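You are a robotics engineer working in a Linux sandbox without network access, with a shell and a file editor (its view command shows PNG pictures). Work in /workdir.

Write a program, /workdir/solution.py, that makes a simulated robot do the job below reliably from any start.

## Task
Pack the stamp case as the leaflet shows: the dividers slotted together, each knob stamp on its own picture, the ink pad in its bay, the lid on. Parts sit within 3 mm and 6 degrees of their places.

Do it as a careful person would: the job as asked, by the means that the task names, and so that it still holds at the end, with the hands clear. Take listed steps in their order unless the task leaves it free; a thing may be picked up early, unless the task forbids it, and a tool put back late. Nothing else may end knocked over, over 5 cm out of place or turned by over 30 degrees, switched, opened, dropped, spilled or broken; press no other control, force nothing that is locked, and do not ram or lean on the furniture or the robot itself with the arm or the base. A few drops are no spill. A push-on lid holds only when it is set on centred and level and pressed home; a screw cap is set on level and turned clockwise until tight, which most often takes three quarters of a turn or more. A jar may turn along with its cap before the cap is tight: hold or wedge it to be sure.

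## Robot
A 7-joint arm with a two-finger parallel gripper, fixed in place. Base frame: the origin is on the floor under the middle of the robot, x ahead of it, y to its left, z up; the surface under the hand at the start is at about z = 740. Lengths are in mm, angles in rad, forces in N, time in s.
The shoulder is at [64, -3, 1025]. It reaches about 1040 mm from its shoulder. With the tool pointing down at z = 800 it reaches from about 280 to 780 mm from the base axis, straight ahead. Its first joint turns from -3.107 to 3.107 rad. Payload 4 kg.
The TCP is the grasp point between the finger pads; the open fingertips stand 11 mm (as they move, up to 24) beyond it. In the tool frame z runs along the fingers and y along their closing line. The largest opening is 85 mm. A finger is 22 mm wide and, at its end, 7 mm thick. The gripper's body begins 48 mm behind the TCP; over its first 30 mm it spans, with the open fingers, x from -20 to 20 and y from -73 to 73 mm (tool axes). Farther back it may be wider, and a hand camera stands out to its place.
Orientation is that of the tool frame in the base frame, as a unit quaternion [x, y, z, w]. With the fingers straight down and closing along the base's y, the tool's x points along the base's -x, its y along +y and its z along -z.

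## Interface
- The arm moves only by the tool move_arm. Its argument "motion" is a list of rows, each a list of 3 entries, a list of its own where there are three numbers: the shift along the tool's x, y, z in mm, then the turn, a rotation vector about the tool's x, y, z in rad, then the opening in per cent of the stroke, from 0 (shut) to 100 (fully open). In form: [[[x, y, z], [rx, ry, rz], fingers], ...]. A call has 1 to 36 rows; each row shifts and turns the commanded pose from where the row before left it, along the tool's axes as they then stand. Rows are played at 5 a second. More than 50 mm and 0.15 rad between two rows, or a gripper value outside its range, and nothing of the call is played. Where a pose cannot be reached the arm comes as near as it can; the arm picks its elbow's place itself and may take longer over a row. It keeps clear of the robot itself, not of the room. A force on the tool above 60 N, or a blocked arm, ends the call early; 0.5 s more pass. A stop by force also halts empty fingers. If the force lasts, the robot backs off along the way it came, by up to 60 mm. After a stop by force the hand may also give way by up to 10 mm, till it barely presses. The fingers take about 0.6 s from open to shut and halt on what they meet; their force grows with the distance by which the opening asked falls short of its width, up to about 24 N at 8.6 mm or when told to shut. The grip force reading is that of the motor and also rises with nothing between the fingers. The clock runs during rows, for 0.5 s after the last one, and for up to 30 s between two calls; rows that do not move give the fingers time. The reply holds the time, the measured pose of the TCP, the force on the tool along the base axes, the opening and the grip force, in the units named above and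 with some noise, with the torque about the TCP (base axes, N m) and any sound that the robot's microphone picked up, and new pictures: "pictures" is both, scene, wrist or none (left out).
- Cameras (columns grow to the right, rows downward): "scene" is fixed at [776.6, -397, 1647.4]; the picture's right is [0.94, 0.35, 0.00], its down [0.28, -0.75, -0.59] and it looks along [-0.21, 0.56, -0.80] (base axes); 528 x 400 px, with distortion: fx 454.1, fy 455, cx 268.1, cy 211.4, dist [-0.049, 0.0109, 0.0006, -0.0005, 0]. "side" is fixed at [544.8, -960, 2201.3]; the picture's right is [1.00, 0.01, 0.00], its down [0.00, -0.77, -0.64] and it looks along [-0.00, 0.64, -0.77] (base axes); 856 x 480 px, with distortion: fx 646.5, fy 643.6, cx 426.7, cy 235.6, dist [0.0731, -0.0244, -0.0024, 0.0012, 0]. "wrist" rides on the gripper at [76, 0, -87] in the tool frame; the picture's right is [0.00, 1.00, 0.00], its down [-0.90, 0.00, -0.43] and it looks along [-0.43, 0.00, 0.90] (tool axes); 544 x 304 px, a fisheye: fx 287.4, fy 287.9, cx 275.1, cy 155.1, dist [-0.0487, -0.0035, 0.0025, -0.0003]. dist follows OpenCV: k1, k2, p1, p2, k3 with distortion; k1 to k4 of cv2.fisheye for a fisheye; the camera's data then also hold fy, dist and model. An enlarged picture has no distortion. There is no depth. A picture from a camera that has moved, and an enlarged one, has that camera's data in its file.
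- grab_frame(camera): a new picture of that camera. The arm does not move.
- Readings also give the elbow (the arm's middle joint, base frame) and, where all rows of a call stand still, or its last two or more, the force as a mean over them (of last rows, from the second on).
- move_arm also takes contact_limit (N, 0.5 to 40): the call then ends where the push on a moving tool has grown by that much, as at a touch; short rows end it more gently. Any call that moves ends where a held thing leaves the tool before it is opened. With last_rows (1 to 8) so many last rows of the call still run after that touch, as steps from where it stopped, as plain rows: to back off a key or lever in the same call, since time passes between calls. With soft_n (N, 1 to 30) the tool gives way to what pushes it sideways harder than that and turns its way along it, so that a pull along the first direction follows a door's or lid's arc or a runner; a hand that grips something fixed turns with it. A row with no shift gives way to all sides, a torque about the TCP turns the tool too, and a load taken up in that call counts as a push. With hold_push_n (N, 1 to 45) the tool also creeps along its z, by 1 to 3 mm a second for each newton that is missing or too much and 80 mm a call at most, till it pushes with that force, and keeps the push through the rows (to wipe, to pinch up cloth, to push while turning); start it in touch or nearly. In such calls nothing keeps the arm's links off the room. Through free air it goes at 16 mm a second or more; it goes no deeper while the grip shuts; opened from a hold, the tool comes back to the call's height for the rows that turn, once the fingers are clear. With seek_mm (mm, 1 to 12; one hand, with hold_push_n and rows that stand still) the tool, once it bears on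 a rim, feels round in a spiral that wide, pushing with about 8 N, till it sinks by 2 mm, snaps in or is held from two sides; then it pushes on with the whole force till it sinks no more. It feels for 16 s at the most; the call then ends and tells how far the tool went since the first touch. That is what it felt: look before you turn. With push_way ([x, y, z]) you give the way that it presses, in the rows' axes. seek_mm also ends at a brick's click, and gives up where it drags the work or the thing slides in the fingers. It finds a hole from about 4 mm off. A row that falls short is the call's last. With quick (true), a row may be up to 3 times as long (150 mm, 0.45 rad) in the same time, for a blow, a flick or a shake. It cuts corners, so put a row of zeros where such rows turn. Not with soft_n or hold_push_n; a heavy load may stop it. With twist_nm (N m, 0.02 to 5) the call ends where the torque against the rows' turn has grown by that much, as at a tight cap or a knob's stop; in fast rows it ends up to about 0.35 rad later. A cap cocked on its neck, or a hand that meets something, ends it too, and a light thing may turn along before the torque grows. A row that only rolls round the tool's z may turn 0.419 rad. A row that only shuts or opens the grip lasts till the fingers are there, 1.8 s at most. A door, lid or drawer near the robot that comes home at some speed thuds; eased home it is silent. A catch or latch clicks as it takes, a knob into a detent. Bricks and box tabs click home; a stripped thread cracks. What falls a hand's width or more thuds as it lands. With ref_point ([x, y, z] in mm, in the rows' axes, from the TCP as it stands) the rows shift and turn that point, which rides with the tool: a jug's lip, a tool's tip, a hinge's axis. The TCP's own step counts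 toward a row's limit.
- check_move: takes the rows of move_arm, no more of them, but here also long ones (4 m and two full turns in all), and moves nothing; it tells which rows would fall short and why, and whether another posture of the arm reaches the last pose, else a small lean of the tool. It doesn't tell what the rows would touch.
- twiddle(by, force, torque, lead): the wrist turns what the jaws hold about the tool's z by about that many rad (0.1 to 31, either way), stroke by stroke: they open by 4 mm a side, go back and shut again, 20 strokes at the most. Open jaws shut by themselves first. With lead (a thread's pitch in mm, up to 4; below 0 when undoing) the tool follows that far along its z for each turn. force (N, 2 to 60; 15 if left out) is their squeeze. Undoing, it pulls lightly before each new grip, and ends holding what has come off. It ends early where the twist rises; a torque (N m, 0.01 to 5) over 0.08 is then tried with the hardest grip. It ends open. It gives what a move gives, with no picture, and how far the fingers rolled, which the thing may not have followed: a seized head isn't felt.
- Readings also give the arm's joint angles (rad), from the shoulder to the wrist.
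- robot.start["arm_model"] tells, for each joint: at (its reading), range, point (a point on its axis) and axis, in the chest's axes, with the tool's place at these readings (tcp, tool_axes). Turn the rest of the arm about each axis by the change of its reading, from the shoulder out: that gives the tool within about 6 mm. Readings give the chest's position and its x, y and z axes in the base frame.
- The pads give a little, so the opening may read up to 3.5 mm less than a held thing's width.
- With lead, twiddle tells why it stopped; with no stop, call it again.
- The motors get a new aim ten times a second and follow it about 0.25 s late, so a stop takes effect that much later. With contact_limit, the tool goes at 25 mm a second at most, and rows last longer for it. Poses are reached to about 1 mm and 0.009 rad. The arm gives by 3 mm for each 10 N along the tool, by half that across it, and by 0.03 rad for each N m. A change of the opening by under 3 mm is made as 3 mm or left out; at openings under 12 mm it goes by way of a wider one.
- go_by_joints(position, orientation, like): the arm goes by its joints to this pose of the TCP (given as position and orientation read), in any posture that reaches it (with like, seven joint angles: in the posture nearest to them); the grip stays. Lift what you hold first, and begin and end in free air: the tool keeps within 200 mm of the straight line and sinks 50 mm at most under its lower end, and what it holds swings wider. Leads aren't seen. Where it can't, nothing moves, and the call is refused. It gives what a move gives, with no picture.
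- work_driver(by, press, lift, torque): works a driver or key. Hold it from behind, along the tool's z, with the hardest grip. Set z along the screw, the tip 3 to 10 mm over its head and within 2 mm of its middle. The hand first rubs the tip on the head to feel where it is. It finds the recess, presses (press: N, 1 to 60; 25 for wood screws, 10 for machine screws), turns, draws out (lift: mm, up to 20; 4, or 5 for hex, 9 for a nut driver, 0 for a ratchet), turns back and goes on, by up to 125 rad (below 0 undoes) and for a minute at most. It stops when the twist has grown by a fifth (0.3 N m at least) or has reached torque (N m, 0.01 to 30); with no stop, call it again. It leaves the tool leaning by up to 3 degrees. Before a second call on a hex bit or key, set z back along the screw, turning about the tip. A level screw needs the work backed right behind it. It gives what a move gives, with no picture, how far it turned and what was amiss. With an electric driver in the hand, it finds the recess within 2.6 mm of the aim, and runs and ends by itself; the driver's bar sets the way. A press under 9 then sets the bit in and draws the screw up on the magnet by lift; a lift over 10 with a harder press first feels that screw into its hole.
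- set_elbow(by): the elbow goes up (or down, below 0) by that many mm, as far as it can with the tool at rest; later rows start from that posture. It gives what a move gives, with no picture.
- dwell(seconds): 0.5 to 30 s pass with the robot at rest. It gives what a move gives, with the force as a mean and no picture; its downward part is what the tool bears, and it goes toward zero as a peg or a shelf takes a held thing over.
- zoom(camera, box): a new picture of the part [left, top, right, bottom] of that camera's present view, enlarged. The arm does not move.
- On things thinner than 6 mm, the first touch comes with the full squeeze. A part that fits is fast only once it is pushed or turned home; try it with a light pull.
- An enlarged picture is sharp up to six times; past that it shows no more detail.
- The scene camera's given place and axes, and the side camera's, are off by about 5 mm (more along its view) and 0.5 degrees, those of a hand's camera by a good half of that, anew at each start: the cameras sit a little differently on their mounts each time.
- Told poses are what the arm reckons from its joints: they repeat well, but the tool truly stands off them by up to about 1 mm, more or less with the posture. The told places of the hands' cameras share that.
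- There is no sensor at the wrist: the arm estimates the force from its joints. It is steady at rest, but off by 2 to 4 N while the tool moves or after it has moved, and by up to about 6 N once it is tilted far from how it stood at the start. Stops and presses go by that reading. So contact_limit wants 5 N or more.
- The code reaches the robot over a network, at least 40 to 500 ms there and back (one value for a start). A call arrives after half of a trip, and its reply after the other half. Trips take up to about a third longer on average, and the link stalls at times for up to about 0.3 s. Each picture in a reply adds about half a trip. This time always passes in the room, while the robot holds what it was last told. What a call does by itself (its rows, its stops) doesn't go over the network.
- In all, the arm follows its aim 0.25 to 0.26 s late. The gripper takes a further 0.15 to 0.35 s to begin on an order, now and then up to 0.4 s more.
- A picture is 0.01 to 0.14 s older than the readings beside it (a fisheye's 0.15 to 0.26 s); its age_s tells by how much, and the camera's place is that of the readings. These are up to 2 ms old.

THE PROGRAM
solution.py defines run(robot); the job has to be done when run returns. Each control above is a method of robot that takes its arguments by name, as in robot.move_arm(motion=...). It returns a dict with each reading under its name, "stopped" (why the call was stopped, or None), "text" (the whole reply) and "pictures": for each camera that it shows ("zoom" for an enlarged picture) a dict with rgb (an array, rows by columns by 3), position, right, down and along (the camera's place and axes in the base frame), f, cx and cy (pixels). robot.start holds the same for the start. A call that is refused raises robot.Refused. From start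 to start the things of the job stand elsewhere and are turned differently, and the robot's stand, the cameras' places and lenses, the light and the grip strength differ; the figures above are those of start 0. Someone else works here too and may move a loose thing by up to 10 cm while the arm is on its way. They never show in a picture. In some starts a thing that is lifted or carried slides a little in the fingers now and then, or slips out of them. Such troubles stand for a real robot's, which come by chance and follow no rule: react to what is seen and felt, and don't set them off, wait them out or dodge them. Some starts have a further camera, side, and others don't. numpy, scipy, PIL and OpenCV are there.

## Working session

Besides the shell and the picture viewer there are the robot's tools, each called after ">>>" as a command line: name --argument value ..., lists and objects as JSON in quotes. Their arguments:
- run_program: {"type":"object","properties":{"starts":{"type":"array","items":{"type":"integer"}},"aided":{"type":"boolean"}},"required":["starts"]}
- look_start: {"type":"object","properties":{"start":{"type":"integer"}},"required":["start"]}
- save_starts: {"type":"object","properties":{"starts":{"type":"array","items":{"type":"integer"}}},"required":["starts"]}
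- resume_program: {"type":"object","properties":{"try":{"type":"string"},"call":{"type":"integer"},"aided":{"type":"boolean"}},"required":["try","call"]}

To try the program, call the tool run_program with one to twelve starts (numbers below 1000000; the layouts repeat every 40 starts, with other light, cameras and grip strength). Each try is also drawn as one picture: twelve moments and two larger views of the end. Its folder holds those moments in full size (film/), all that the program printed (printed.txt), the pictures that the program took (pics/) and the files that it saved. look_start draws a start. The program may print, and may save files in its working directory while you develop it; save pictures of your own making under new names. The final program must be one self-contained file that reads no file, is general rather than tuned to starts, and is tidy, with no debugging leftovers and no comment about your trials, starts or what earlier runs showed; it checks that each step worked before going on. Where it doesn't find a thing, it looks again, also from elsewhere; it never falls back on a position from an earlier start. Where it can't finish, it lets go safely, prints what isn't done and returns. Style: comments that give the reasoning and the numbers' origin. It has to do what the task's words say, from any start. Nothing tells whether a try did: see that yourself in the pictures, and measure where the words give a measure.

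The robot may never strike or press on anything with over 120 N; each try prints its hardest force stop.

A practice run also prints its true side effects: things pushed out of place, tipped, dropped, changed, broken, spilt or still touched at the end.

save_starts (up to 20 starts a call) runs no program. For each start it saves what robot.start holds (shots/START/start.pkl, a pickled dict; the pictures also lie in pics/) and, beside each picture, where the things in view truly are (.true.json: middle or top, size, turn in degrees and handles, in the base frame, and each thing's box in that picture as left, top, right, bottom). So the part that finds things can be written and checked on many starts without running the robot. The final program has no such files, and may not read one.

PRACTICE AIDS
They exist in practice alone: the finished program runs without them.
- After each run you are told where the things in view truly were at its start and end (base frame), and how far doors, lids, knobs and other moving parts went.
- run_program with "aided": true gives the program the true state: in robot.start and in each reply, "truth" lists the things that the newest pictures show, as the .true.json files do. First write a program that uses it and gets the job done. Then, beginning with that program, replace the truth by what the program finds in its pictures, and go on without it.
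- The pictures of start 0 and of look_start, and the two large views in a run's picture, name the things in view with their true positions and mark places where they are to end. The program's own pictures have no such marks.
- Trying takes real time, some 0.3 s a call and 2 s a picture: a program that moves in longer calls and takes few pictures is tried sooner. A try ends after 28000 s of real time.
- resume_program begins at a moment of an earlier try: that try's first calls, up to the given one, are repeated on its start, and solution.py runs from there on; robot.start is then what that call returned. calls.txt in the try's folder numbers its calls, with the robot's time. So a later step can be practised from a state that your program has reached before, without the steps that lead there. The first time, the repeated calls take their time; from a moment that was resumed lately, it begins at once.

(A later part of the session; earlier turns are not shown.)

```bash
cd /workdir && wc -l src/* dev/* && cat src/1_parts.py
```

```text
  216 src/1_parts.py
  491 src/2_vision.py
  172 src/3_arm.py
  128 src/4_kinds.py
  263 src/5_job.py
   64 dev/base.py
    4 dev/build.sh
   48 dev/cal0.py
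    1 dev/cal6.npy
    1 dev/cal8.npy
    8 dev/cardof.py
   29 dev/hooks.py
   24 dev/load.py
   13 dev/mont.py
    5 dev/pv.py
    6 dev/sub.py
 1473 total
"""Packs the stamp case in the leaflet's order: long dividers, short dividers, the blue,
green and red stamps, the ink pad, the lid.

Everything is located with the hand camera, by fitting the parts' edges to enlarged pictures.
Each part is looked at before it is gripped, while it is held and after it is let go.

Lengths are in mm and angles in rad. A pose is a 4 x 4 matrix; a part's own frame has its
origin in the middle of its foot, x along its length and z up. The parts' sizes were
triangulated from hand-camera pictures; the robot's figures are from its description.
"""
import itertools

import cv2
import numpy as np
from scipy import ndimage
from scipy.optimize import least_squares
from scipy.spatial.transform import Rotation

UP = np.array([0.0, 0.0, 1.0])


# ---------------------------------------------------------------------------- poses

def frame(axes, origin):
    pose = np.eye(4)
    pose[:3, :3], pose[:3, 3] = axes, origin
    return pose


def shift(x=0.0, y=0.0, z=0.0):
    return frame(np.eye(3), (x, y, z))


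def turn(x=0.0, y=0.0, z=0.0):
    return frame(cv2.Rodrigues(np.array([x, y, z], float))[0], 0.0)


def nudge(six):
    """The pose made of a shift and a rotation vector."""
    return shift(*six[:3]) @ turn(*six[3:])


def inverse(pose):
    return frame(pose[:3, :3].T, -pose[:3, :3].T @ pose[:3, 3])


def between(a, b):
    """The shift and rotation vector that lead from a to b, along a's axes."""
    step = inverse(a) @ b
    return np.r_[step[:3, 3], Rotation.from_matrix(step[:3, :3]).as_rotvec()]


def carry(pose, points):
    return np.asarray(points, float) @ pose[:3, :3].T + pose[:3, 3]


def norm(v):
    return np.linalg.norm(v, axis=-1)


def unit(v):
    return v / (norm(v)[..., None] + 1e-12)


def wrap(angle):
    return (angle + np.pi) % (2 * np.pi) - np.pi


def swing(a, b):
    """The rotation vector of the shortest turn from direction a to direction b."""
    axis = np.cross(a, b)
    return unit(axis) * np.arctan2(norm(axis), np.dot(a, b))


def tilt_of(pose):
    return np.arccos(np.clip(pose[2, 2], -1, 1))


def yaw_of(pose):
    return np.arctan2(pose[1, 0], pose[0, 0])


def apart(a, b):
    return norm(a[:3, 3] - b[:3, 3])


def raised(pose, by):
    return shift(z=by) @ pose


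def upright(pose):
    return shift(*pose[:3, 3]) @ turn(z=yaw_of(pose))


HALF_TURN = turn(z=np.pi)


# ---------------------------------------------------------------------------- the kit

class Shape:
    """What a camera sees of a part: points on its edges, and boxes that block the view.

    A row of `edges` is a point, the edge's direction there, and 1 if the edge is known to be
    brighter on its left (seen from above), else 0. A solid is (low corner, high corner).
    """

    def __init__(self, edges, solids=()):
        self.edges = np.vstack(edges)
        self.solids = list(solids)
        self.points = self.edges[:, :3]


def line(a, b, step=4.0, bright=0):
    a, b = np.array(a, float), np.array(b, float)
    count = max(2, int(norm(b - a) / step))
    points = a + (b - a) * ((np.arange(count) + 1) / (count + 1))[:, None]
    return np.c_[points, np.tile(np.r_[unit(b - a), bright], (count, 1))]


def rectangle(half_x, half_y, z, x=0.0, y=0.0, step=4.0, bright=0):
    corners = [(x + i * half_x, y + j * half_y, z)
               for i, j in ((-1, -1), (1, -1), (1, 1), (-1, 1), (-1, -1))]
    return np.vstack([line(a, b, step, bright) for a, b in zip(corners, corners[1:])])


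def circle(radius, z, count=72, bright=0):
    angle = np.arange(count) * 2 * np.pi / count
    c, s, one = np.cos(angle), np.sin(angle), np.ones(count)
    return np.c_[radius * c, radius * s, z * one, -s, c, 0 * one, bright * one]


def block(half_x, half_y, low, high, x=0.0, y=0.0):
    return np.array([[x - half_x, y - half_y, low], [x + half_x, y + half_y, high]])


# The case: x points to the pad's bay, y to the blue row. The lid goes over a lip and rests on
# a ledge. The picture card lies on the floor, under a grid of 4 x 3 cells.
CASE_HALF = (131.7, 81.75)
LIP_HALF = (125.4, 75.3)
CARD_Z, LEDGE_Z, RIM_Z = 5.0, 22.0, 31.0
GRID_X, PITCH = -26.95, 46.0
BAY_X, BAY_Z = 92.35, 21.0
CELLS = np.array([(GRID_X + PITCH * (column - 1.5), PITCH * (1 - row), CARD_Z)
                  for row in range(3) for column in range(4)])
CELL_NAMES = ("sun cloud raindrop lightning clover apple spruce blossom "
              "note diamond crown arrow").split()
CELL_CHANNEL = [2] * 4 + [1] * 4 + [0] * 4      # a blue, a green and a red row, as RGB indices
# Where the centre of area of each printed picture lies, from the middle of its cell.
INK_CENTRES = CELLS + np.array([
    (0.0, 0.0, 0), (-0.1, -0.4, 0), (0.0, -1.6, 0), (0.0, 0.1, 0),
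    (0.0, 0.6, 0), (0.1, -2.2, 0), (0.0, -0.7, 0), (0.0, 0.0, 0),
    (-0.7, -1.4, 0), (0.0, 0.0, 0), (0.0, -1.1, 0), (0.7, 0.0, 0)])
CASE = Shape(
    [rectangle(*LIP_HALF, RIM_Z), rectangle(*CASE_HALF, LEDGE_Z), rectangle(*CASE_HALF, 0),
     rectangle(90.65, 67.55, 29.5, x=GRID_X), rectangle(22.75, 70.5, RIM_Z, x=BAY_X)],
    [block(*CASE_HALF, 0, CARD_Z - 1), block(2.4, 75, 0, RIM_Z, x=67.2),
     block(3.3, 75, 0, RIM_Z, x=-122.1), block(5.1, 75, 0, RIM_Z, x=120.25)]
    + [solid for side in (-1, 1) for solid in (
        block(125.4, 2.4, 0, RIM_Z, y=side * 72.9), block(92, 2, 0, 29.5, GRID_X, side * 69.75),
        block(131, 4, 0, LEDGE_Z, y=side * 77.7), block(4, 81, 0, LEDGE_Z, x=side * 127.7))])

# The dividers. The long ones have three flared slots in the top edge.
LONG, SHORT, DIVIDER_HEIGHT, DIVIDER_THICK = 186.0, 140.0, 26.0, 2.5


def divider_top(length, z=DIVIDER_HEIGHT, y=0.0, step=2.0):
    """The outline of a divider's top edge, with the short cross edges sampled densely."""
    cuts = [x + side * 2.8 for x in (-PITCH, 0, PITCH) for side in (-1, 1) if length == LONG]
    ends, half = [-length / 2] + cuts + [length / 2], DIVIDER_THICK / 2
    edges = []
    for a, b in zip(ends[::2], ends[1::2]):
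        edges += [line((a, y + s, z), (b, y + s, z), step) for s in (-half, half)]
        edges += [line((x, y - half / 2, z), (x, y + half / 2, z), step / 8) for x in (a, b)]
    return np.vstack(edges)


def divider_shape(length):
    x, half = length / 2, DIVIDER_THICK / 2
    faces = [line((-x, y, 0), (x, y, 0)) for y in (-half, half)]
    faces += [line((end, y, 0), (end, y, DIVIDER_HEIGHT)) for end in (-x, x) for y in (-half, half)]
    return Shape([divider_top(length)] + faces, [block(x, half + 0.09, 0, DIVIDER_HEIGHT)])


# They come standing 33 mm apart in a rack with two rails, 4 mm above its foot.
RACK_SLOTS = [(LONG, 33.0), (LONG, 66.0), (SHORT, 0.0), (SHORT, -33.0), (SHORT, -66.0)]
RACK_FLOOR = 4.0
RACK_SOLIDS = [block(50, 75, 0, RACK_FLOOR)] + [block(6.25, 75, 0, 12, x=x) for x in (-43.75, 43.75)]


def rack_shape(slots):
    top = RACK_FLOOR + DIVIDER_HEIGHT
    return Shape([divider_top(length, top, y, 4.0) for length, y in slots]
                 + [rectangle(6.25, 75, 12.0, x=x) for x in (-43.75, 43.75)],
                 [block(length / 2, DIVIDER_THICK / 2, RACK_FLOOR, top, y=y)
                  for length, y in slots])


# A stamp: a wooden foot, a neck, and a head with the picture on a white disc.
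STAMP_HEIGHT, FOOT_RADIUS, HEAD_RADIUS, DISC_RADIUS = 51.0, 20.0, 12.2, 11.0
DISC = Shape([circle(DISC_RADIUS, STAMP_HEIGHT, bright=1)])
FOOT = Shape([circle(FOOT_RADIUS, 4)])

# The ink pad: a black box with a white label and five inks; x points to the red one.
PAD_HALF, PAD_HEIGHT, INK_PITCH = (68.5, 20.0), 22.0, 23.5
PAD = Shape([rectangle(62, 17, PAD_HEIGHT, step=2.0, bright=1)]
            + [rectangle(11.0, 13.6, PAD_HEIGHT, x=k * INK_PITCH) for k in range(-2, 3)])

# The lid: a shallow box, open below, with a bar for a handle.
LID_HEIGHT, HANDLE_HALF, HANDLE_TOP = 40.0, (35.0, 6.9), 58.6
LID = Shape([rectangle(*CASE_HALF, LID_HEIGHT), rectangle(*CASE_HALF, 0),
             rectangle(*HANDLE_HALF, HANDLE_TOP), rectangle(*HANDLE_HALF, LID_HEIGHT)],
            [block(*CASE_HALF, 0, LID_HEIGHT), block(*HANDLE_HALF, LID_HEIGHT, HANDLE_TOP)])

TABLE_Z = 740.0
```

```bash
cd /workdir && cat src/2_vision.py
```

```text
# ---------------------------------------------------------------------------- pictures

def fingertip(opening):
    """How far the fingertips stand beyond the TCP: the fingers swing forward as they shut."""
    return 22.0 - 11.0 * (opening / 85.0) ** 2.5


def gripper_solids(opening):
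    """Pads, finger backs, links and body as boxes in the tool frame."""
    tip, gap = fingertip(opening), opening / 2
    solids = [block(20, 40, -80, -48), block(40, 40, -150, -70)]
    for side in (-1, 1):
        solids += [block(12, 4, tip - 40, tip + 1, y=side * (gap + 3.7)),
                   block(8, 7, tip - 60, tip - 3, y=side * (gap + 7)),
                   block(18, 23, -60, tip - 42, y=side * (0.8 * gap + 25))]
    return solids


def hidden(points, eye, solids):
    """Which points have one of the boxes between them and the eye (all in one frame)."""
    blocked = np.zeros(len(points), bool)
    way = eye - points + 1e-9
    for low, high in solids:
        # Boxes are shrunk a little, so that they don't hide their own edges.
        a, b = (low + 0.1 - points) / way, (high - 0.1 - points) / way
        enter, leave = np.minimum(a, b).max(1), np.maximum(a, b).min(1)
        blocked |= (enter < leave) & (leave > 0) & (enter < 1)
    return blocked


def camera_pose(picture):
    axes = np.column_stack([picture[key] for key in ("right", "down", "along")])
    return frame(Rotation.from_matrix(axes).as_matrix(), picture["position"])


class View:
    """An enlarged (so undistorted) picture, with the hand's place when it was taken."""

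    def __init__(self, picture, mount, tool, opening):
        self.rgb = np.asarray(picture["rgb"], np.float32)
        self.size = np.array(self.rgb.shape[1::-1])
        self.f = picture["f"]
        self.centre = np.array([picture["cx"], picture["cy"]])
        self.told = camera_pose(picture)
        self.tool = tool
        self.screens = [(tool, gripper_solids(opening))]
        self.remount(mount)

    def remount(self, mount):
        """Corrects the camera's told place by the error of its mount."""
        self.pose = self.told @ mount
        self.eye = self.pose[:3, 3]

    def project(self, points):
        local = (points - self.eye) @ self.pose[:3, :3]
        return self.centre + self.f * local[..., :2] / np.maximum(local[..., 2:], 1.0)

    def rays(self, pixels):
        flat = (np.asarray(pixels, float) - self.centre) / self.f
        return unit(np.concatenate([flat, np.ones_like(flat[..., :1])], -1) @ self.pose[:3, :3].T)

    def on_level(self, pixels, z):
        rays = self.rays(pixels)
        return self.eye + rays * (z - self.eye[2]) / np.minimum(rays[..., 2:], -0.05)

    def sample(self, pixels):
        pixels = np.asarray(pixels, np.float32)
        return cv2.remap(self.rgb, pixels[..., 0], pixels[..., 1], cv2.INTER_LINEAR,
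                         borderMode=cv2.BORDER_REPLICATE)

    def colours(self, points):
        return self.sample(self.project(points)[None])[0]

    def sees(self, points):
        """Which points are in the picture, and not behind the gripper or what it holds."""
        pixels = self.project(points)
        seen = ((pixels > 3) & (pixels < self.size - 4)).all(1)
        for pose, solids in self.screens:
            seen &= ~hidden(carry(inverse(pose), points), carry(inverse(pose), self.eye), solids)
        return seen

    def flat(self, pose, half, step):
        """The xy plane of a pose, seen square on: columns run along x and rows along y."""
        count = int(round(half / step))
        plane = (inverse(self.pose) @ pose @ shift(-count * step, -count * step))[:3, [0, 1, 3]]
        lens = np.array([[self.f, 0, self.centre[0]], [0, self.f, self.centre[1]], [0, 0, 1]])
        return cv2.warpPerspective(
            self.rgb, lens @ plane @ np.diag([step, step, 1.0]), (2 * count + 1,) * 2,
            flags=cv2.INTER_LINEAR | cv2.WARP_INVERSE_MAP)


# ---------------------------------------------------------------------------- edge fitting

EDGE_FLOOR = 0.025      # least change of colour per pixel, as a share of brightness: above grain


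class EdgeScan:
    """How strongly the picture changes across each visible edge point of a shape."""

    def __init__(self, view, shape, pose, reach):
        seen = view.sees(carry(pose, shape.points))
        seen &= ~hidden(shape.points, carry(inverse(pose), view.eye), shape.solids)
        self.index = np.flatnonzero(seen)
        if not seen.any():
            return
        local, way, bright = np.split(shape.edges[seen], [3, 6], axis=1)
        pixels = view.project(carry(pose, local))
        along = unit(view.project(carry(pose, local + 0.1 * way)) - pixels)
        left = along[:, ::-1] * [1, -1]
        # Pixels by which each point moves across its edge for each of the pose's six changes.
        self.slope = np.column_stack([
            ((view.project(carry(pose @ nudge(change), local)) - pixels) * left).sum(1) / 1e-4
            for change in np.eye(6) * 1e-4])
        self.scale = view.f / np.median(carry(inverse(view.pose) @ pose, local)[:, 2])
        count = int(2 * max(reach * self.scale, 2.0)) + 5
        self.offsets = np.arange(-count, count + 1) * 0.5
        across = pixels[:, None] + self.offsets[:, None] * left[:, None]
        colour = np.mean([view.sample(across + k * along[:, None]) for k in (-1.5, -.5, .5, 1.5)], 0)
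        change = 2 * ndimage.gaussian_filter1d(colour, 1.4, axis=1, order=1, mode="nearest")
        self.change = norm(change) * ((bright == 0) | (change.sum(2) > 0))
        self.strength = self.change / (norm(colour) + 40)

    def nearest(self, reach):
        """For each point, the offset in pixels to the likeliest edge; NaN where there is none."""
        before, here, after = self.change[:, :-2], self.change[:, 1:-1], self.change[:, 2:]
        strength, offsets = self.strength[:, 1:-1], self.offsets[1:-1]
        merit = ((here >= before) & (here > after) & (strength > EDGE_FLOOR)) * np.sqrt(strength)
        merit = merit * np.exp(-(offsets / max(reach * self.scale, 2.0)) ** 2)
        best = np.arange(len(merit)), merit.argmax(1)
        bend = np.minimum(before[best] - 2 * here[best] + after[best], -1e-6)
        summit = offsets[best[1]] + 0.25 * (before[best] - after[best]) / bend
        return np.where(merit[best] > 0, summit, np.nan)


def scan_edges(views, shape, pose, reach):
    scans = [EdgeScan(view, shape, pose, reach) for view in views]
    return [scan for scan in scans if len(scan.index)]


def slide_to_edges(views, shape, pose, reach, sideways=1.0):
    """Tries all shifts and turns in the shape's plane: up to `reach` along its x, and the share
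    `sideways` of that across. Parallel edges would trap a fit that only went downhill."""
    steps = np.linspace(-reach, reach, 2 * int(min(reach / 0.5, 12)) + 1)
    lever = max(norm(shape.points[:, :2]).max(), 40.0)
    tries = np.array([(x, sideways * y, 0, 0, 0, sideways * a / lever)
                      for x in steps for y in steps for a in steps[::2] * 0.7], np.float32)
    merit = -1e-3 * norm(tries)
    for scan in scan_edges(views, shape, pose, 2 * reach):
        worth = ndimage.gaussian_filter1d(np.minimum(scan.strength, 0.1), 0.6 * scan.scale, axis=1)
        for slope, row in zip(scan.slope, worth):
            merit += np.interp(tries @ slope, scan.offsets, row)
    return pose @ nudge(tries[merit.argmax()])


# How far a fit may stray from its first guess: x, y, z and the turns about them.
LEVEL = np.array([10, 10, 2, 0.002, 0.002, 0.1])
FREE = np.array([10, 10, 10, 0.2, 0.2, 0.2])


def fit(views, shape, guess, freedom=FREE, reach=1.5):
    """Moves a shape until its edges lie on those in the pictures.

    Returns the pose and the share of its visible edge points that have found an edge.
    """
    pose, share = guess, 0.0
    for narrowing in (1.0, 0.7, 0.5, 0.35, 0.35):
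        scans = scan_edges(views, shape, pose, reach)
        if sum(len(scan.index) for scan in scans) < 0.15 * len(shape.points):
            return pose, 0.0
        slope = np.vstack([scan.slope for scan in scans])
        offset = np.concatenate([scan.nearest(reach * narrowing) for scan in scans])
        offset = np.nan_to_num(offset, nan=1e3)
        slack = np.concatenate([np.full(len(scan.index), max(0.6, 0.5 * reach * narrowing
                                                             * scan.scale)) for scan in scans])
        step, strayed = np.zeros(6), between(guess, pose)
        for _ in range(6):
            # Points on one edge err together, so about ten of them count as one measurement.
            weight = 0.1 / slack ** 2 / (1 + ((offset - slope @ step) / slack) ** 2 / 2) ** 2
            step = np.linalg.solve((slope.T * weight) @ slope + np.diag(freedom ** -2.0),
                                   (slope.T * weight) @ offset - strayed / freedom ** 2)
        pose = pose @ nudge(step)
        share = np.mean(np.abs(offset - slope @ step) < 1.5 * slack)
    return pose, share


# ---------------------------------------------------------------------------- searching

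def straight_directions(view, z):
    """The commonest directions of straight edges on a level, as yaws within a quarter turn."""
    grey = np.uint8(view.rgb.mean(2))
    lines = cv2.createLineSegmentDetector().detect(grey)[0]
    if lines is None:
        return []
    ends = view.on_level(lines.reshape(-1, 2, 2), z)
    way = (ends[:, 1] - ends[:, 0])[view.sees(ends.mean(1))]
    fourfold, weight = 4 * np.arctan2(way[:, 1], way[:, 0]), np.clip(norm(way) - 15, 0, 150)
    yaws = []
    while len(yaws) < 6 and weight.sum() > 40:
        close = np.abs(wrap(fourfold[:, None] - fourfold)) < 0.1
        group = close[(close @ weight).argmax()]
        yaws.append(np.angle(np.sum((weight * np.exp(1j * fourfold))[group])) / 4)
        weight = weight * ~group
    return yaws


def search_outline(view, shape, foot_z, height):
    """Rough poses, the best first, at which the shape's edges at that height match the picture."""
    step = 1.5
    edges = shape.edges[np.abs(shape.points[:, 2] - height) < 2]
    corners = view.on_level(view.size * np.array([(0, 0), (1, 0), (0, .7), (1, .7)]), foot_z)
    middle = view.on_level(view.size * [0.5, 0.4], foot_z + height)
    count = int(min(norm(corners - middle).max(), 480) / step)
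    cells = np.round(edges[:, :2] / step).astype(int)
    span = np.abs(cells).max(0)
    stencils = np.zeros((2, 2 * span[1] + 1, 2 * span[0] + 1), np.float32)
    np.add.at(stencils, (np.int_(np.abs(edges[:, 3]) > 0.5), *(cells + span).T[::-1]), 1)
    found = []
    for yaw in straight_directions(view, foot_z + height):
        plane = shift(*middle) @ turn(z=yaw)
        image = np.log(cv2.GaussianBlur(view.flat(plane, count * step, step), (0, 0), 0.7) + 20)
        dx, dy = (norm(cv2.Sobel(image, -1, *order)) / 8 for order in ((1, 0), (0, 1)))
        maps = [cv2.blur(cv2.dilate(np.clip((a - 2 * b) / 0.08, 0, 1), np.ones((3, 3))), (3, 3))
                for a, b in ((dx, dy), (dy, dx))]
        for quarter in range(4):
            merit = sum(cv2.filter2D(maps[(k + quarter) % 2], -1,
                                     np.rot90(stencils[k], -quarter).copy(),
                                     borderType=cv2.BORDER_CONSTANT) for k in (0, 1))
            _, best, _, spot = cv2.minMaxLoc(merit)
            found.append((best / len(edges), plane @ shift(*(np.array(spot) - count) * step, -height)
                          @ turn(z=quarter * np.pi / 2)))
    return sorted(found, key=lambda item: -item[0])


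def search(views, shape, foot_z, height, check=None):
    """The best match of a shape in any of the pictures, or None.

    `check(view, pose)` may turn a match down (None) or put it the right way round.
    """
    rough = sorted(((merit, view, pose) for view in views
                    for merit, pose in search_outline(view, shape, foot_z, height)[:4]),
                   key=lambda item: -item[0])
    best, best_merit = None, 0.3
    for merit, view, pose in rough[:12]:
        pose, share = fit([view], shape, slide_to_edges([view], shape, pose, 3), LEVEL, reach=2.5)
        if merit * share > best_merit:
            pose = check(view, pose) if check else pose
            if pose is not None:
                best, best_merit = pose, merit * share
    return best


def purity(colours):
    """For red, green and blue: the log of that channel over the stronger of the other two."""
    logs = np.log(colours + 6.0)
    return logs - np.maximum(np.roll(logs, 1, -1), np.roll(logs, 2, -1))


def check_pad(view, pose):
    """The pad has blue ink at one end, green beside it and red at the other end."""
    for way_round in (pose, pose @ HALF_TURN):
        inks = carry(way_round, [(k * INK_PITCH, 0, PAD_HEIGHT) for k in (2, -1, -2)])
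        if np.diag(purity(view.colours(inks))).min() > 0.1:
            return way_round
    return None


def check_lid(view, pose):
    """The lid is plain reddish wood, darker than its handle; the case has the same outline."""
    spots = carry(pose, [(0, 0, HANDLE_TOP)] + [(x, y, LID_HEIGHT) for x in range(-100, 101, 25)
                                               for y in (-55, -30, 30, 55)])
    seen, colours = view.sees(spots), view.colours(spots)
    if not seen[0] or seen.sum() < 10:
        return None
    top = colours[seen][1:]
    darker = np.median(top[:, 1]) < 0.9 * colours[0, 1]
    return pose if darker and np.percentile(purity(top)[:, 0], 20) > 0.1 else None


def check_case(view, pose):
    """The card in the case is paler, in blue above all, than the wood of the bay."""
    card = carry(pose, CELLS + [14, 14, 0])
    bay = carry(pose, [(BAY_X, y, BAY_Z) for y in range(-50, 51, 10)])
    blue = [np.median(c[:, 2] / (c[:, 0] + 1)) for c in map(view.colours, (card, bay))]
    return pose if blue[0] > 1.12 * blue[1] else None


# ---------------------------------------------------------------------------- the card

INK_STEP, INK_HALF = 0.15, 15.0     # a printed picture is under 28 mm wide


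def card_ink(view, case, cell):
    """Where a cell of the card is printed (a mask), or None if it isn't all in sight."""
    around = CELLS[cell] + circle(13, 0, 12)[:, :3]
    if (not view.sees(carry(case, around)).all()
            or hidden(around, carry(inverse(case), view.eye), CASE.solids).any()):
        return None
    image = cv2.GaussianBlur(view.flat(case @ shift(*CELLS[cell]), INK_HALF, INK_STEP), (0, 0), 1)
    image = image / np.percentile(image, 70, axis=(0, 1))
    channel = CELL_CHANNEL[cell]
    tint = image[..., channel] - np.delete(image, channel, 2).max(2)
    count, labels, stats, centres = cv2.connectedComponentsWithStats(
        np.uint8(tint > 0.5 * np.percentile(tint, 93)))
    border = np.r_[0, labels[[0, -1]].ravel(), labels[:, [0, -1]].ravel()]
    mask = ~np.isin(labels, border)
    return mask if 0.06 < mask.mean() < 0.5 and tint[mask].mean() > 0.06 else None


def calibrate(views, cases):
    """The error of the camera's mount and the case's pose, from the card seen from many sides.

    `cases` holds the case's rough pose in each view. Also returns the mean misfit in mm.
    """
    sightings = []
    for view, case in zip(views, cases):
        for cell in range(len(CELLS)):
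            mask = card_ink(view, case, cell)
            if mask is not None:
                row, column = np.array(ndimage.center_of_mass(mask)) * INK_STEP - INK_HALF
                pixel = view.project(carry(case, CELLS[cell] + [column, row, 0]))
                sightings.append((view, cell, pixel))

    def misfit(x):
        for view in views:
            view.remount(nudge(x[:6]))
        centres = carry(cases[0] @ nudge(x[6:]), INK_CENTRES)
        errors = [(view.project(centres[cell]) - pixel) * norm(centres[cell] - view.eye) / view.f
                  for view, cell, pixel in sightings]
        # The mount is off by some 3 mm and 0.005 rad; a sighting by some 0.3 mm.
        return np.concatenate(errors + [0.3 * x[:3] / 3, 0.3 * x[3:6] / 0.005])

    x = least_squares(misfit, np.zeros(12), loss="soft_l1", f_scale=0.3, x_scale="jac").x
    errors = norm(misfit(x)[:-6].reshape(-1, 2))
    DEV['cal'] = (sightings, misfit(x)[:-6].reshape(-1, 2))  #DEV
    return nudge(x[:6]), cases[0] @ nudge(x[6:]), errors.mean() if len(errors) > 30 else np.inf


def outline(coverage, spacing=3.0):
    """Edge points round a printed picture, about its middle, with the paper on their left."""
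    edges = []
    rise = np.dstack([cv2.Sobel(coverage, -1, *order, ksize=5) for order in ((1, 0), (0, 1))]) / 128
    for contour in cv2.findContours(np.uint8(coverage > 0.5), cv2.RETR_LIST,
                                    cv2.CHAIN_APPROX_NONE)[0]:
        for column, row in contour[::int(spacing / INK_STEP), 0]:
            inward = rise[row, column]
            back = (coverage[row, column] - 0.5) * inward / max(inward @ inward, 0.01)
            x, y = (np.array([column, row]) - back) * INK_STEP - INK_HALF
            edges.append([x, y, 0, *unit(np.array([-inward[1], inward[0]])), 0, 1])
    return np.array(edges)


def moved(edges, offset):
    return edges + np.r_[offset, 0, 0, 0, 0]


class Card:
    """The twelve pictures as read from the case's floor, to be matched with the stamps' tops."""

    STAMP_SCALE = 0.735     # a stamp's picture over the card's

    def __init__(self, views, case):
        self.outlines, self.spectra = [], []
        for cell in range(len(CELLS)):
            masks = [m for m in (card_ink(view, case, cell) for view in views) if m is not None]
            if not masks:
                raise Failure(f"the card's {CELL_NAMES[cell]} wasn't seen")
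            coverage = cv2.GaussianBlur(np.float32(np.mean(masks, 0)), (0, 0), 1.5)
            self.outlines.append(moved(outline(coverage), CELLS[cell]))
            self.spectra.append(self.spectrum(coverage))
        paper = np.vstack([view.colours(carry(case, CELLS[4:7] + [PITCH / 2, 0, 0]))
                           for view in views])
        self.white = np.median(paper / paper.mean(1, keepdims=True), 0)

    @staticmethod
    def spectrum(ink):
        """Rings of the picture, transformed so that one product compares all turns at once."""
        middle = INK_HALF / INK_STEP
        rings = cv2.warpPolar(cv2.GaussianBlur(ink, (0, 0), 1.5), (45, 360), (middle, middle),
                              0.93 * middle, cv2.INTER_LINEAR)
        area = np.arange(45) + 0.5
        rings = (rings - np.average(rings.mean(0), weights=area)) * np.sqrt(area)
        return np.fft.rfft(rings / (np.linalg.norm(rings) + 1e-9), axis=0)

    def match(self, view, stamp):
        """The correlation, cell and turn of the picture that is most like the stamp's."""
        scale = self.STAMP_SCALE
        image = view.flat(stamp @ shift(z=STAMP_HEIGHT), INK_HALF * scale, INK_STEP * scale)
        # Glare takes the ink's colour away and shadows fake its darkness, so both count.
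        spectrum = 0.6 * self.spectrum(-paleness(image, self.white)) + 0.4 * self.spectrum(-image.min(2))
        likeness = np.array([np.fft.irfft((spectrum * own.conj()).sum(1)) for own in self.spectra])
        cell, degrees = np.unravel_index(likeness.argmax(), likeness.shape)
        return likeness.max(), cell, np.radians(degrees)


# ---------------------------------------------------------------------------- the stamps

def spot_stamps(views, white):
    """Standing stamps in distant pictures: (middle of the top, colour channel) for each."""
    z, half = TABLE_Z + STAMP_HEIGHT + 5, 420
    ring = circle(DISC_RADIUS, 0, 24)[:, :2]
    sightings = []
    for view in views:
        plane = shift(*view.on_level(view.size / 2, z))
        image = view.flat(plane, half, 1.0) / np.float32(white)
        pale = np.log(cv2.GaussianBlur(image.min(2), (0, 0), 0.8) + 20)
        dx, dy = cv2.Sobel(pale, -1, 1, 0) / 8, cv2.Sobel(pale, -1, 0, 1) / 8
        merit = np.zeros_like(pale)
        for x, y in ring:       # a white disc gets darker outward all round its rim
            fall = np.clip(-(dx * x + dy * y) / DISC_RADIUS / 0.08, -1, 1)
            merit += np.roll(fall, (-round(y), -round(x)), (0, 1)) / len(ring)
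        for row, column in np.argwhere((merit > 0.6) & (merit == ndimage.maximum_filter(merit, 15))):
            top = carry(plane, [column - half, row - half, 0])
            knob = top + np.vstack([circle(r, depth, 16)[:, :3] for r, depth in
                                    ((2, 0), (5, 0), (11.6, 0), (12, -6), (6, -25))])
            votes = (purity(view.colours(knob) / white) > [0.45, 0.15, 0.2]).sum(0)
            if view.sees(top[None])[0]:
                sightings.append((top, votes))
    stamps = []
    while sightings:
        # Only what truly is at a stamp's height falls on the same spot from two places.
        same = [norm(top - sightings[0][0]) < 9 for top, _ in sightings]
        tops, votes = zip(*itertools.compress(sightings, same))
        if len(tops) > 1 and np.max(votes) > 8:
            stamps.append((np.mean(tops, 0), int(np.sum(votes, 0).argmax())))
        sightings = [item for item, taken in zip(sightings, same) if not taken]
    return stamps


def paleness(image, white):
    """1 for white or grey and near 0 for a strong colour, in light and in shadow alike."""
    image = image / np.float32(white) + 5
    return image.min(-1) / image.max(-1)


def top_of(stamp):
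    return carry(stamp, STAMP_HEIGHT * UP)


def find_discs(view):
    """Stamp poses for the white ellipses in a close picture; each could lean either of two ways."""
    image = cv2.GaussianBlur(view.rgb, (0, 0), 1.2).min(2)
    # Between the fingers a disc is dim, but it is always brighter than the ring round it.
    nearby, brightest = ndimage.maximum_filter(image, 7), np.percentile(image, 99.7)
    found = []
    for mask in ([image > share * nearby for share in (0.7, 0.8, 0.88)]
                 + [image > share * brightest for share in (0.6, 0.4)]):
        for contour in cv2.findContours(np.uint8(mask), cv2.RETR_LIST, cv2.CHAIN_APPROX_NONE)[0]:
            if len(contour) < 60:
                continue
            rays = view.rays(contour[:, 0])
            facing = shift(*view.eye) @ turn(*swing(UP, -unit(rays.mean(0))))
            local = rays @ facing[:3, :3]
            flat = np.float32(-1000 * local[:, :2] / local[:, 2:])
            middle, (narrow, wide), degrees = cv2.fitEllipse(flat)
            axes = turn(z=np.radians(degrees))
            radii = norm((flat - middle) @ axes[:2, :2] / [narrow / 2 + 1e-6, wide / 2 + 1e-6])
            if not radii.std() < 0.025 or narrow <= 0.3 * wide:
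                continue
            top = facing @ shift(*np.array([*middle, -1000]) * 2 * DISC_RADIUS / wide) @ axes
            if top[2, 3] > TABLE_Z and all(norm(top[:3, 3] - top_of(other)) > 5 for other in found):
                found += [top @ turn(y=side * np.arccos(narrow / wide)) @ shift(z=-STAMP_HEIGHT)
                          for side in (-1, 1)]
    return found


def fit_top(view, shape, stamp, freedom=FREE, reach=0.6):
    """Fits a stamp by its disc. It is turned about the disc, so that a tilt doesn't shift it."""
    lowered = Shape([moved(shape.edges, -STAMP_HEIGHT * UP)])
    top, share = fit([view], lowered, stamp @ shift(z=STAMP_HEIGHT), freedom, reach)
    return top @ shift(z=-STAMP_HEIGHT), share


def read_stamps(view, card, guesses=()):
    """The stamps whose pictures can be read in a close picture, as {cell: pose}.

    A stamp that is expected at a guess may be less clear than one that is read for the first time.
    """
    found = {}
    for pose in find_discs(view) + [slide_to_edges([view], DISC, guess, 4) for guess in guesses]:
        for reach in (1.2, 0.5):
            pose, share = fit_top(view, DISC, pose, reach=reach)
        likeness, cell, angle = card.match(view, pose)
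        if share < 0.6 or likeness < (0.6 if guesses else 0.8):
            continue
        # Of the two ways that an ellipse may lean, the right one has the foot's rim under it.
        footed = fit_top(view, FOOT, pose, np.array([.1, .1, .1, .05, .05, .001]), reach=2.0)[1]
        merit, pose = likeness + share + footed, pose @ turn(z=angle)
        log('      disc', CELL_NAMES[cell], np.round([likeness, share, footed], 2), show(pose))  #DEV
        if merit > found.get(cell, (0, None))[0]:
            found[cell] = merit, pose
    return {cell: pose for cell, (_, pose) in found.items()}
```

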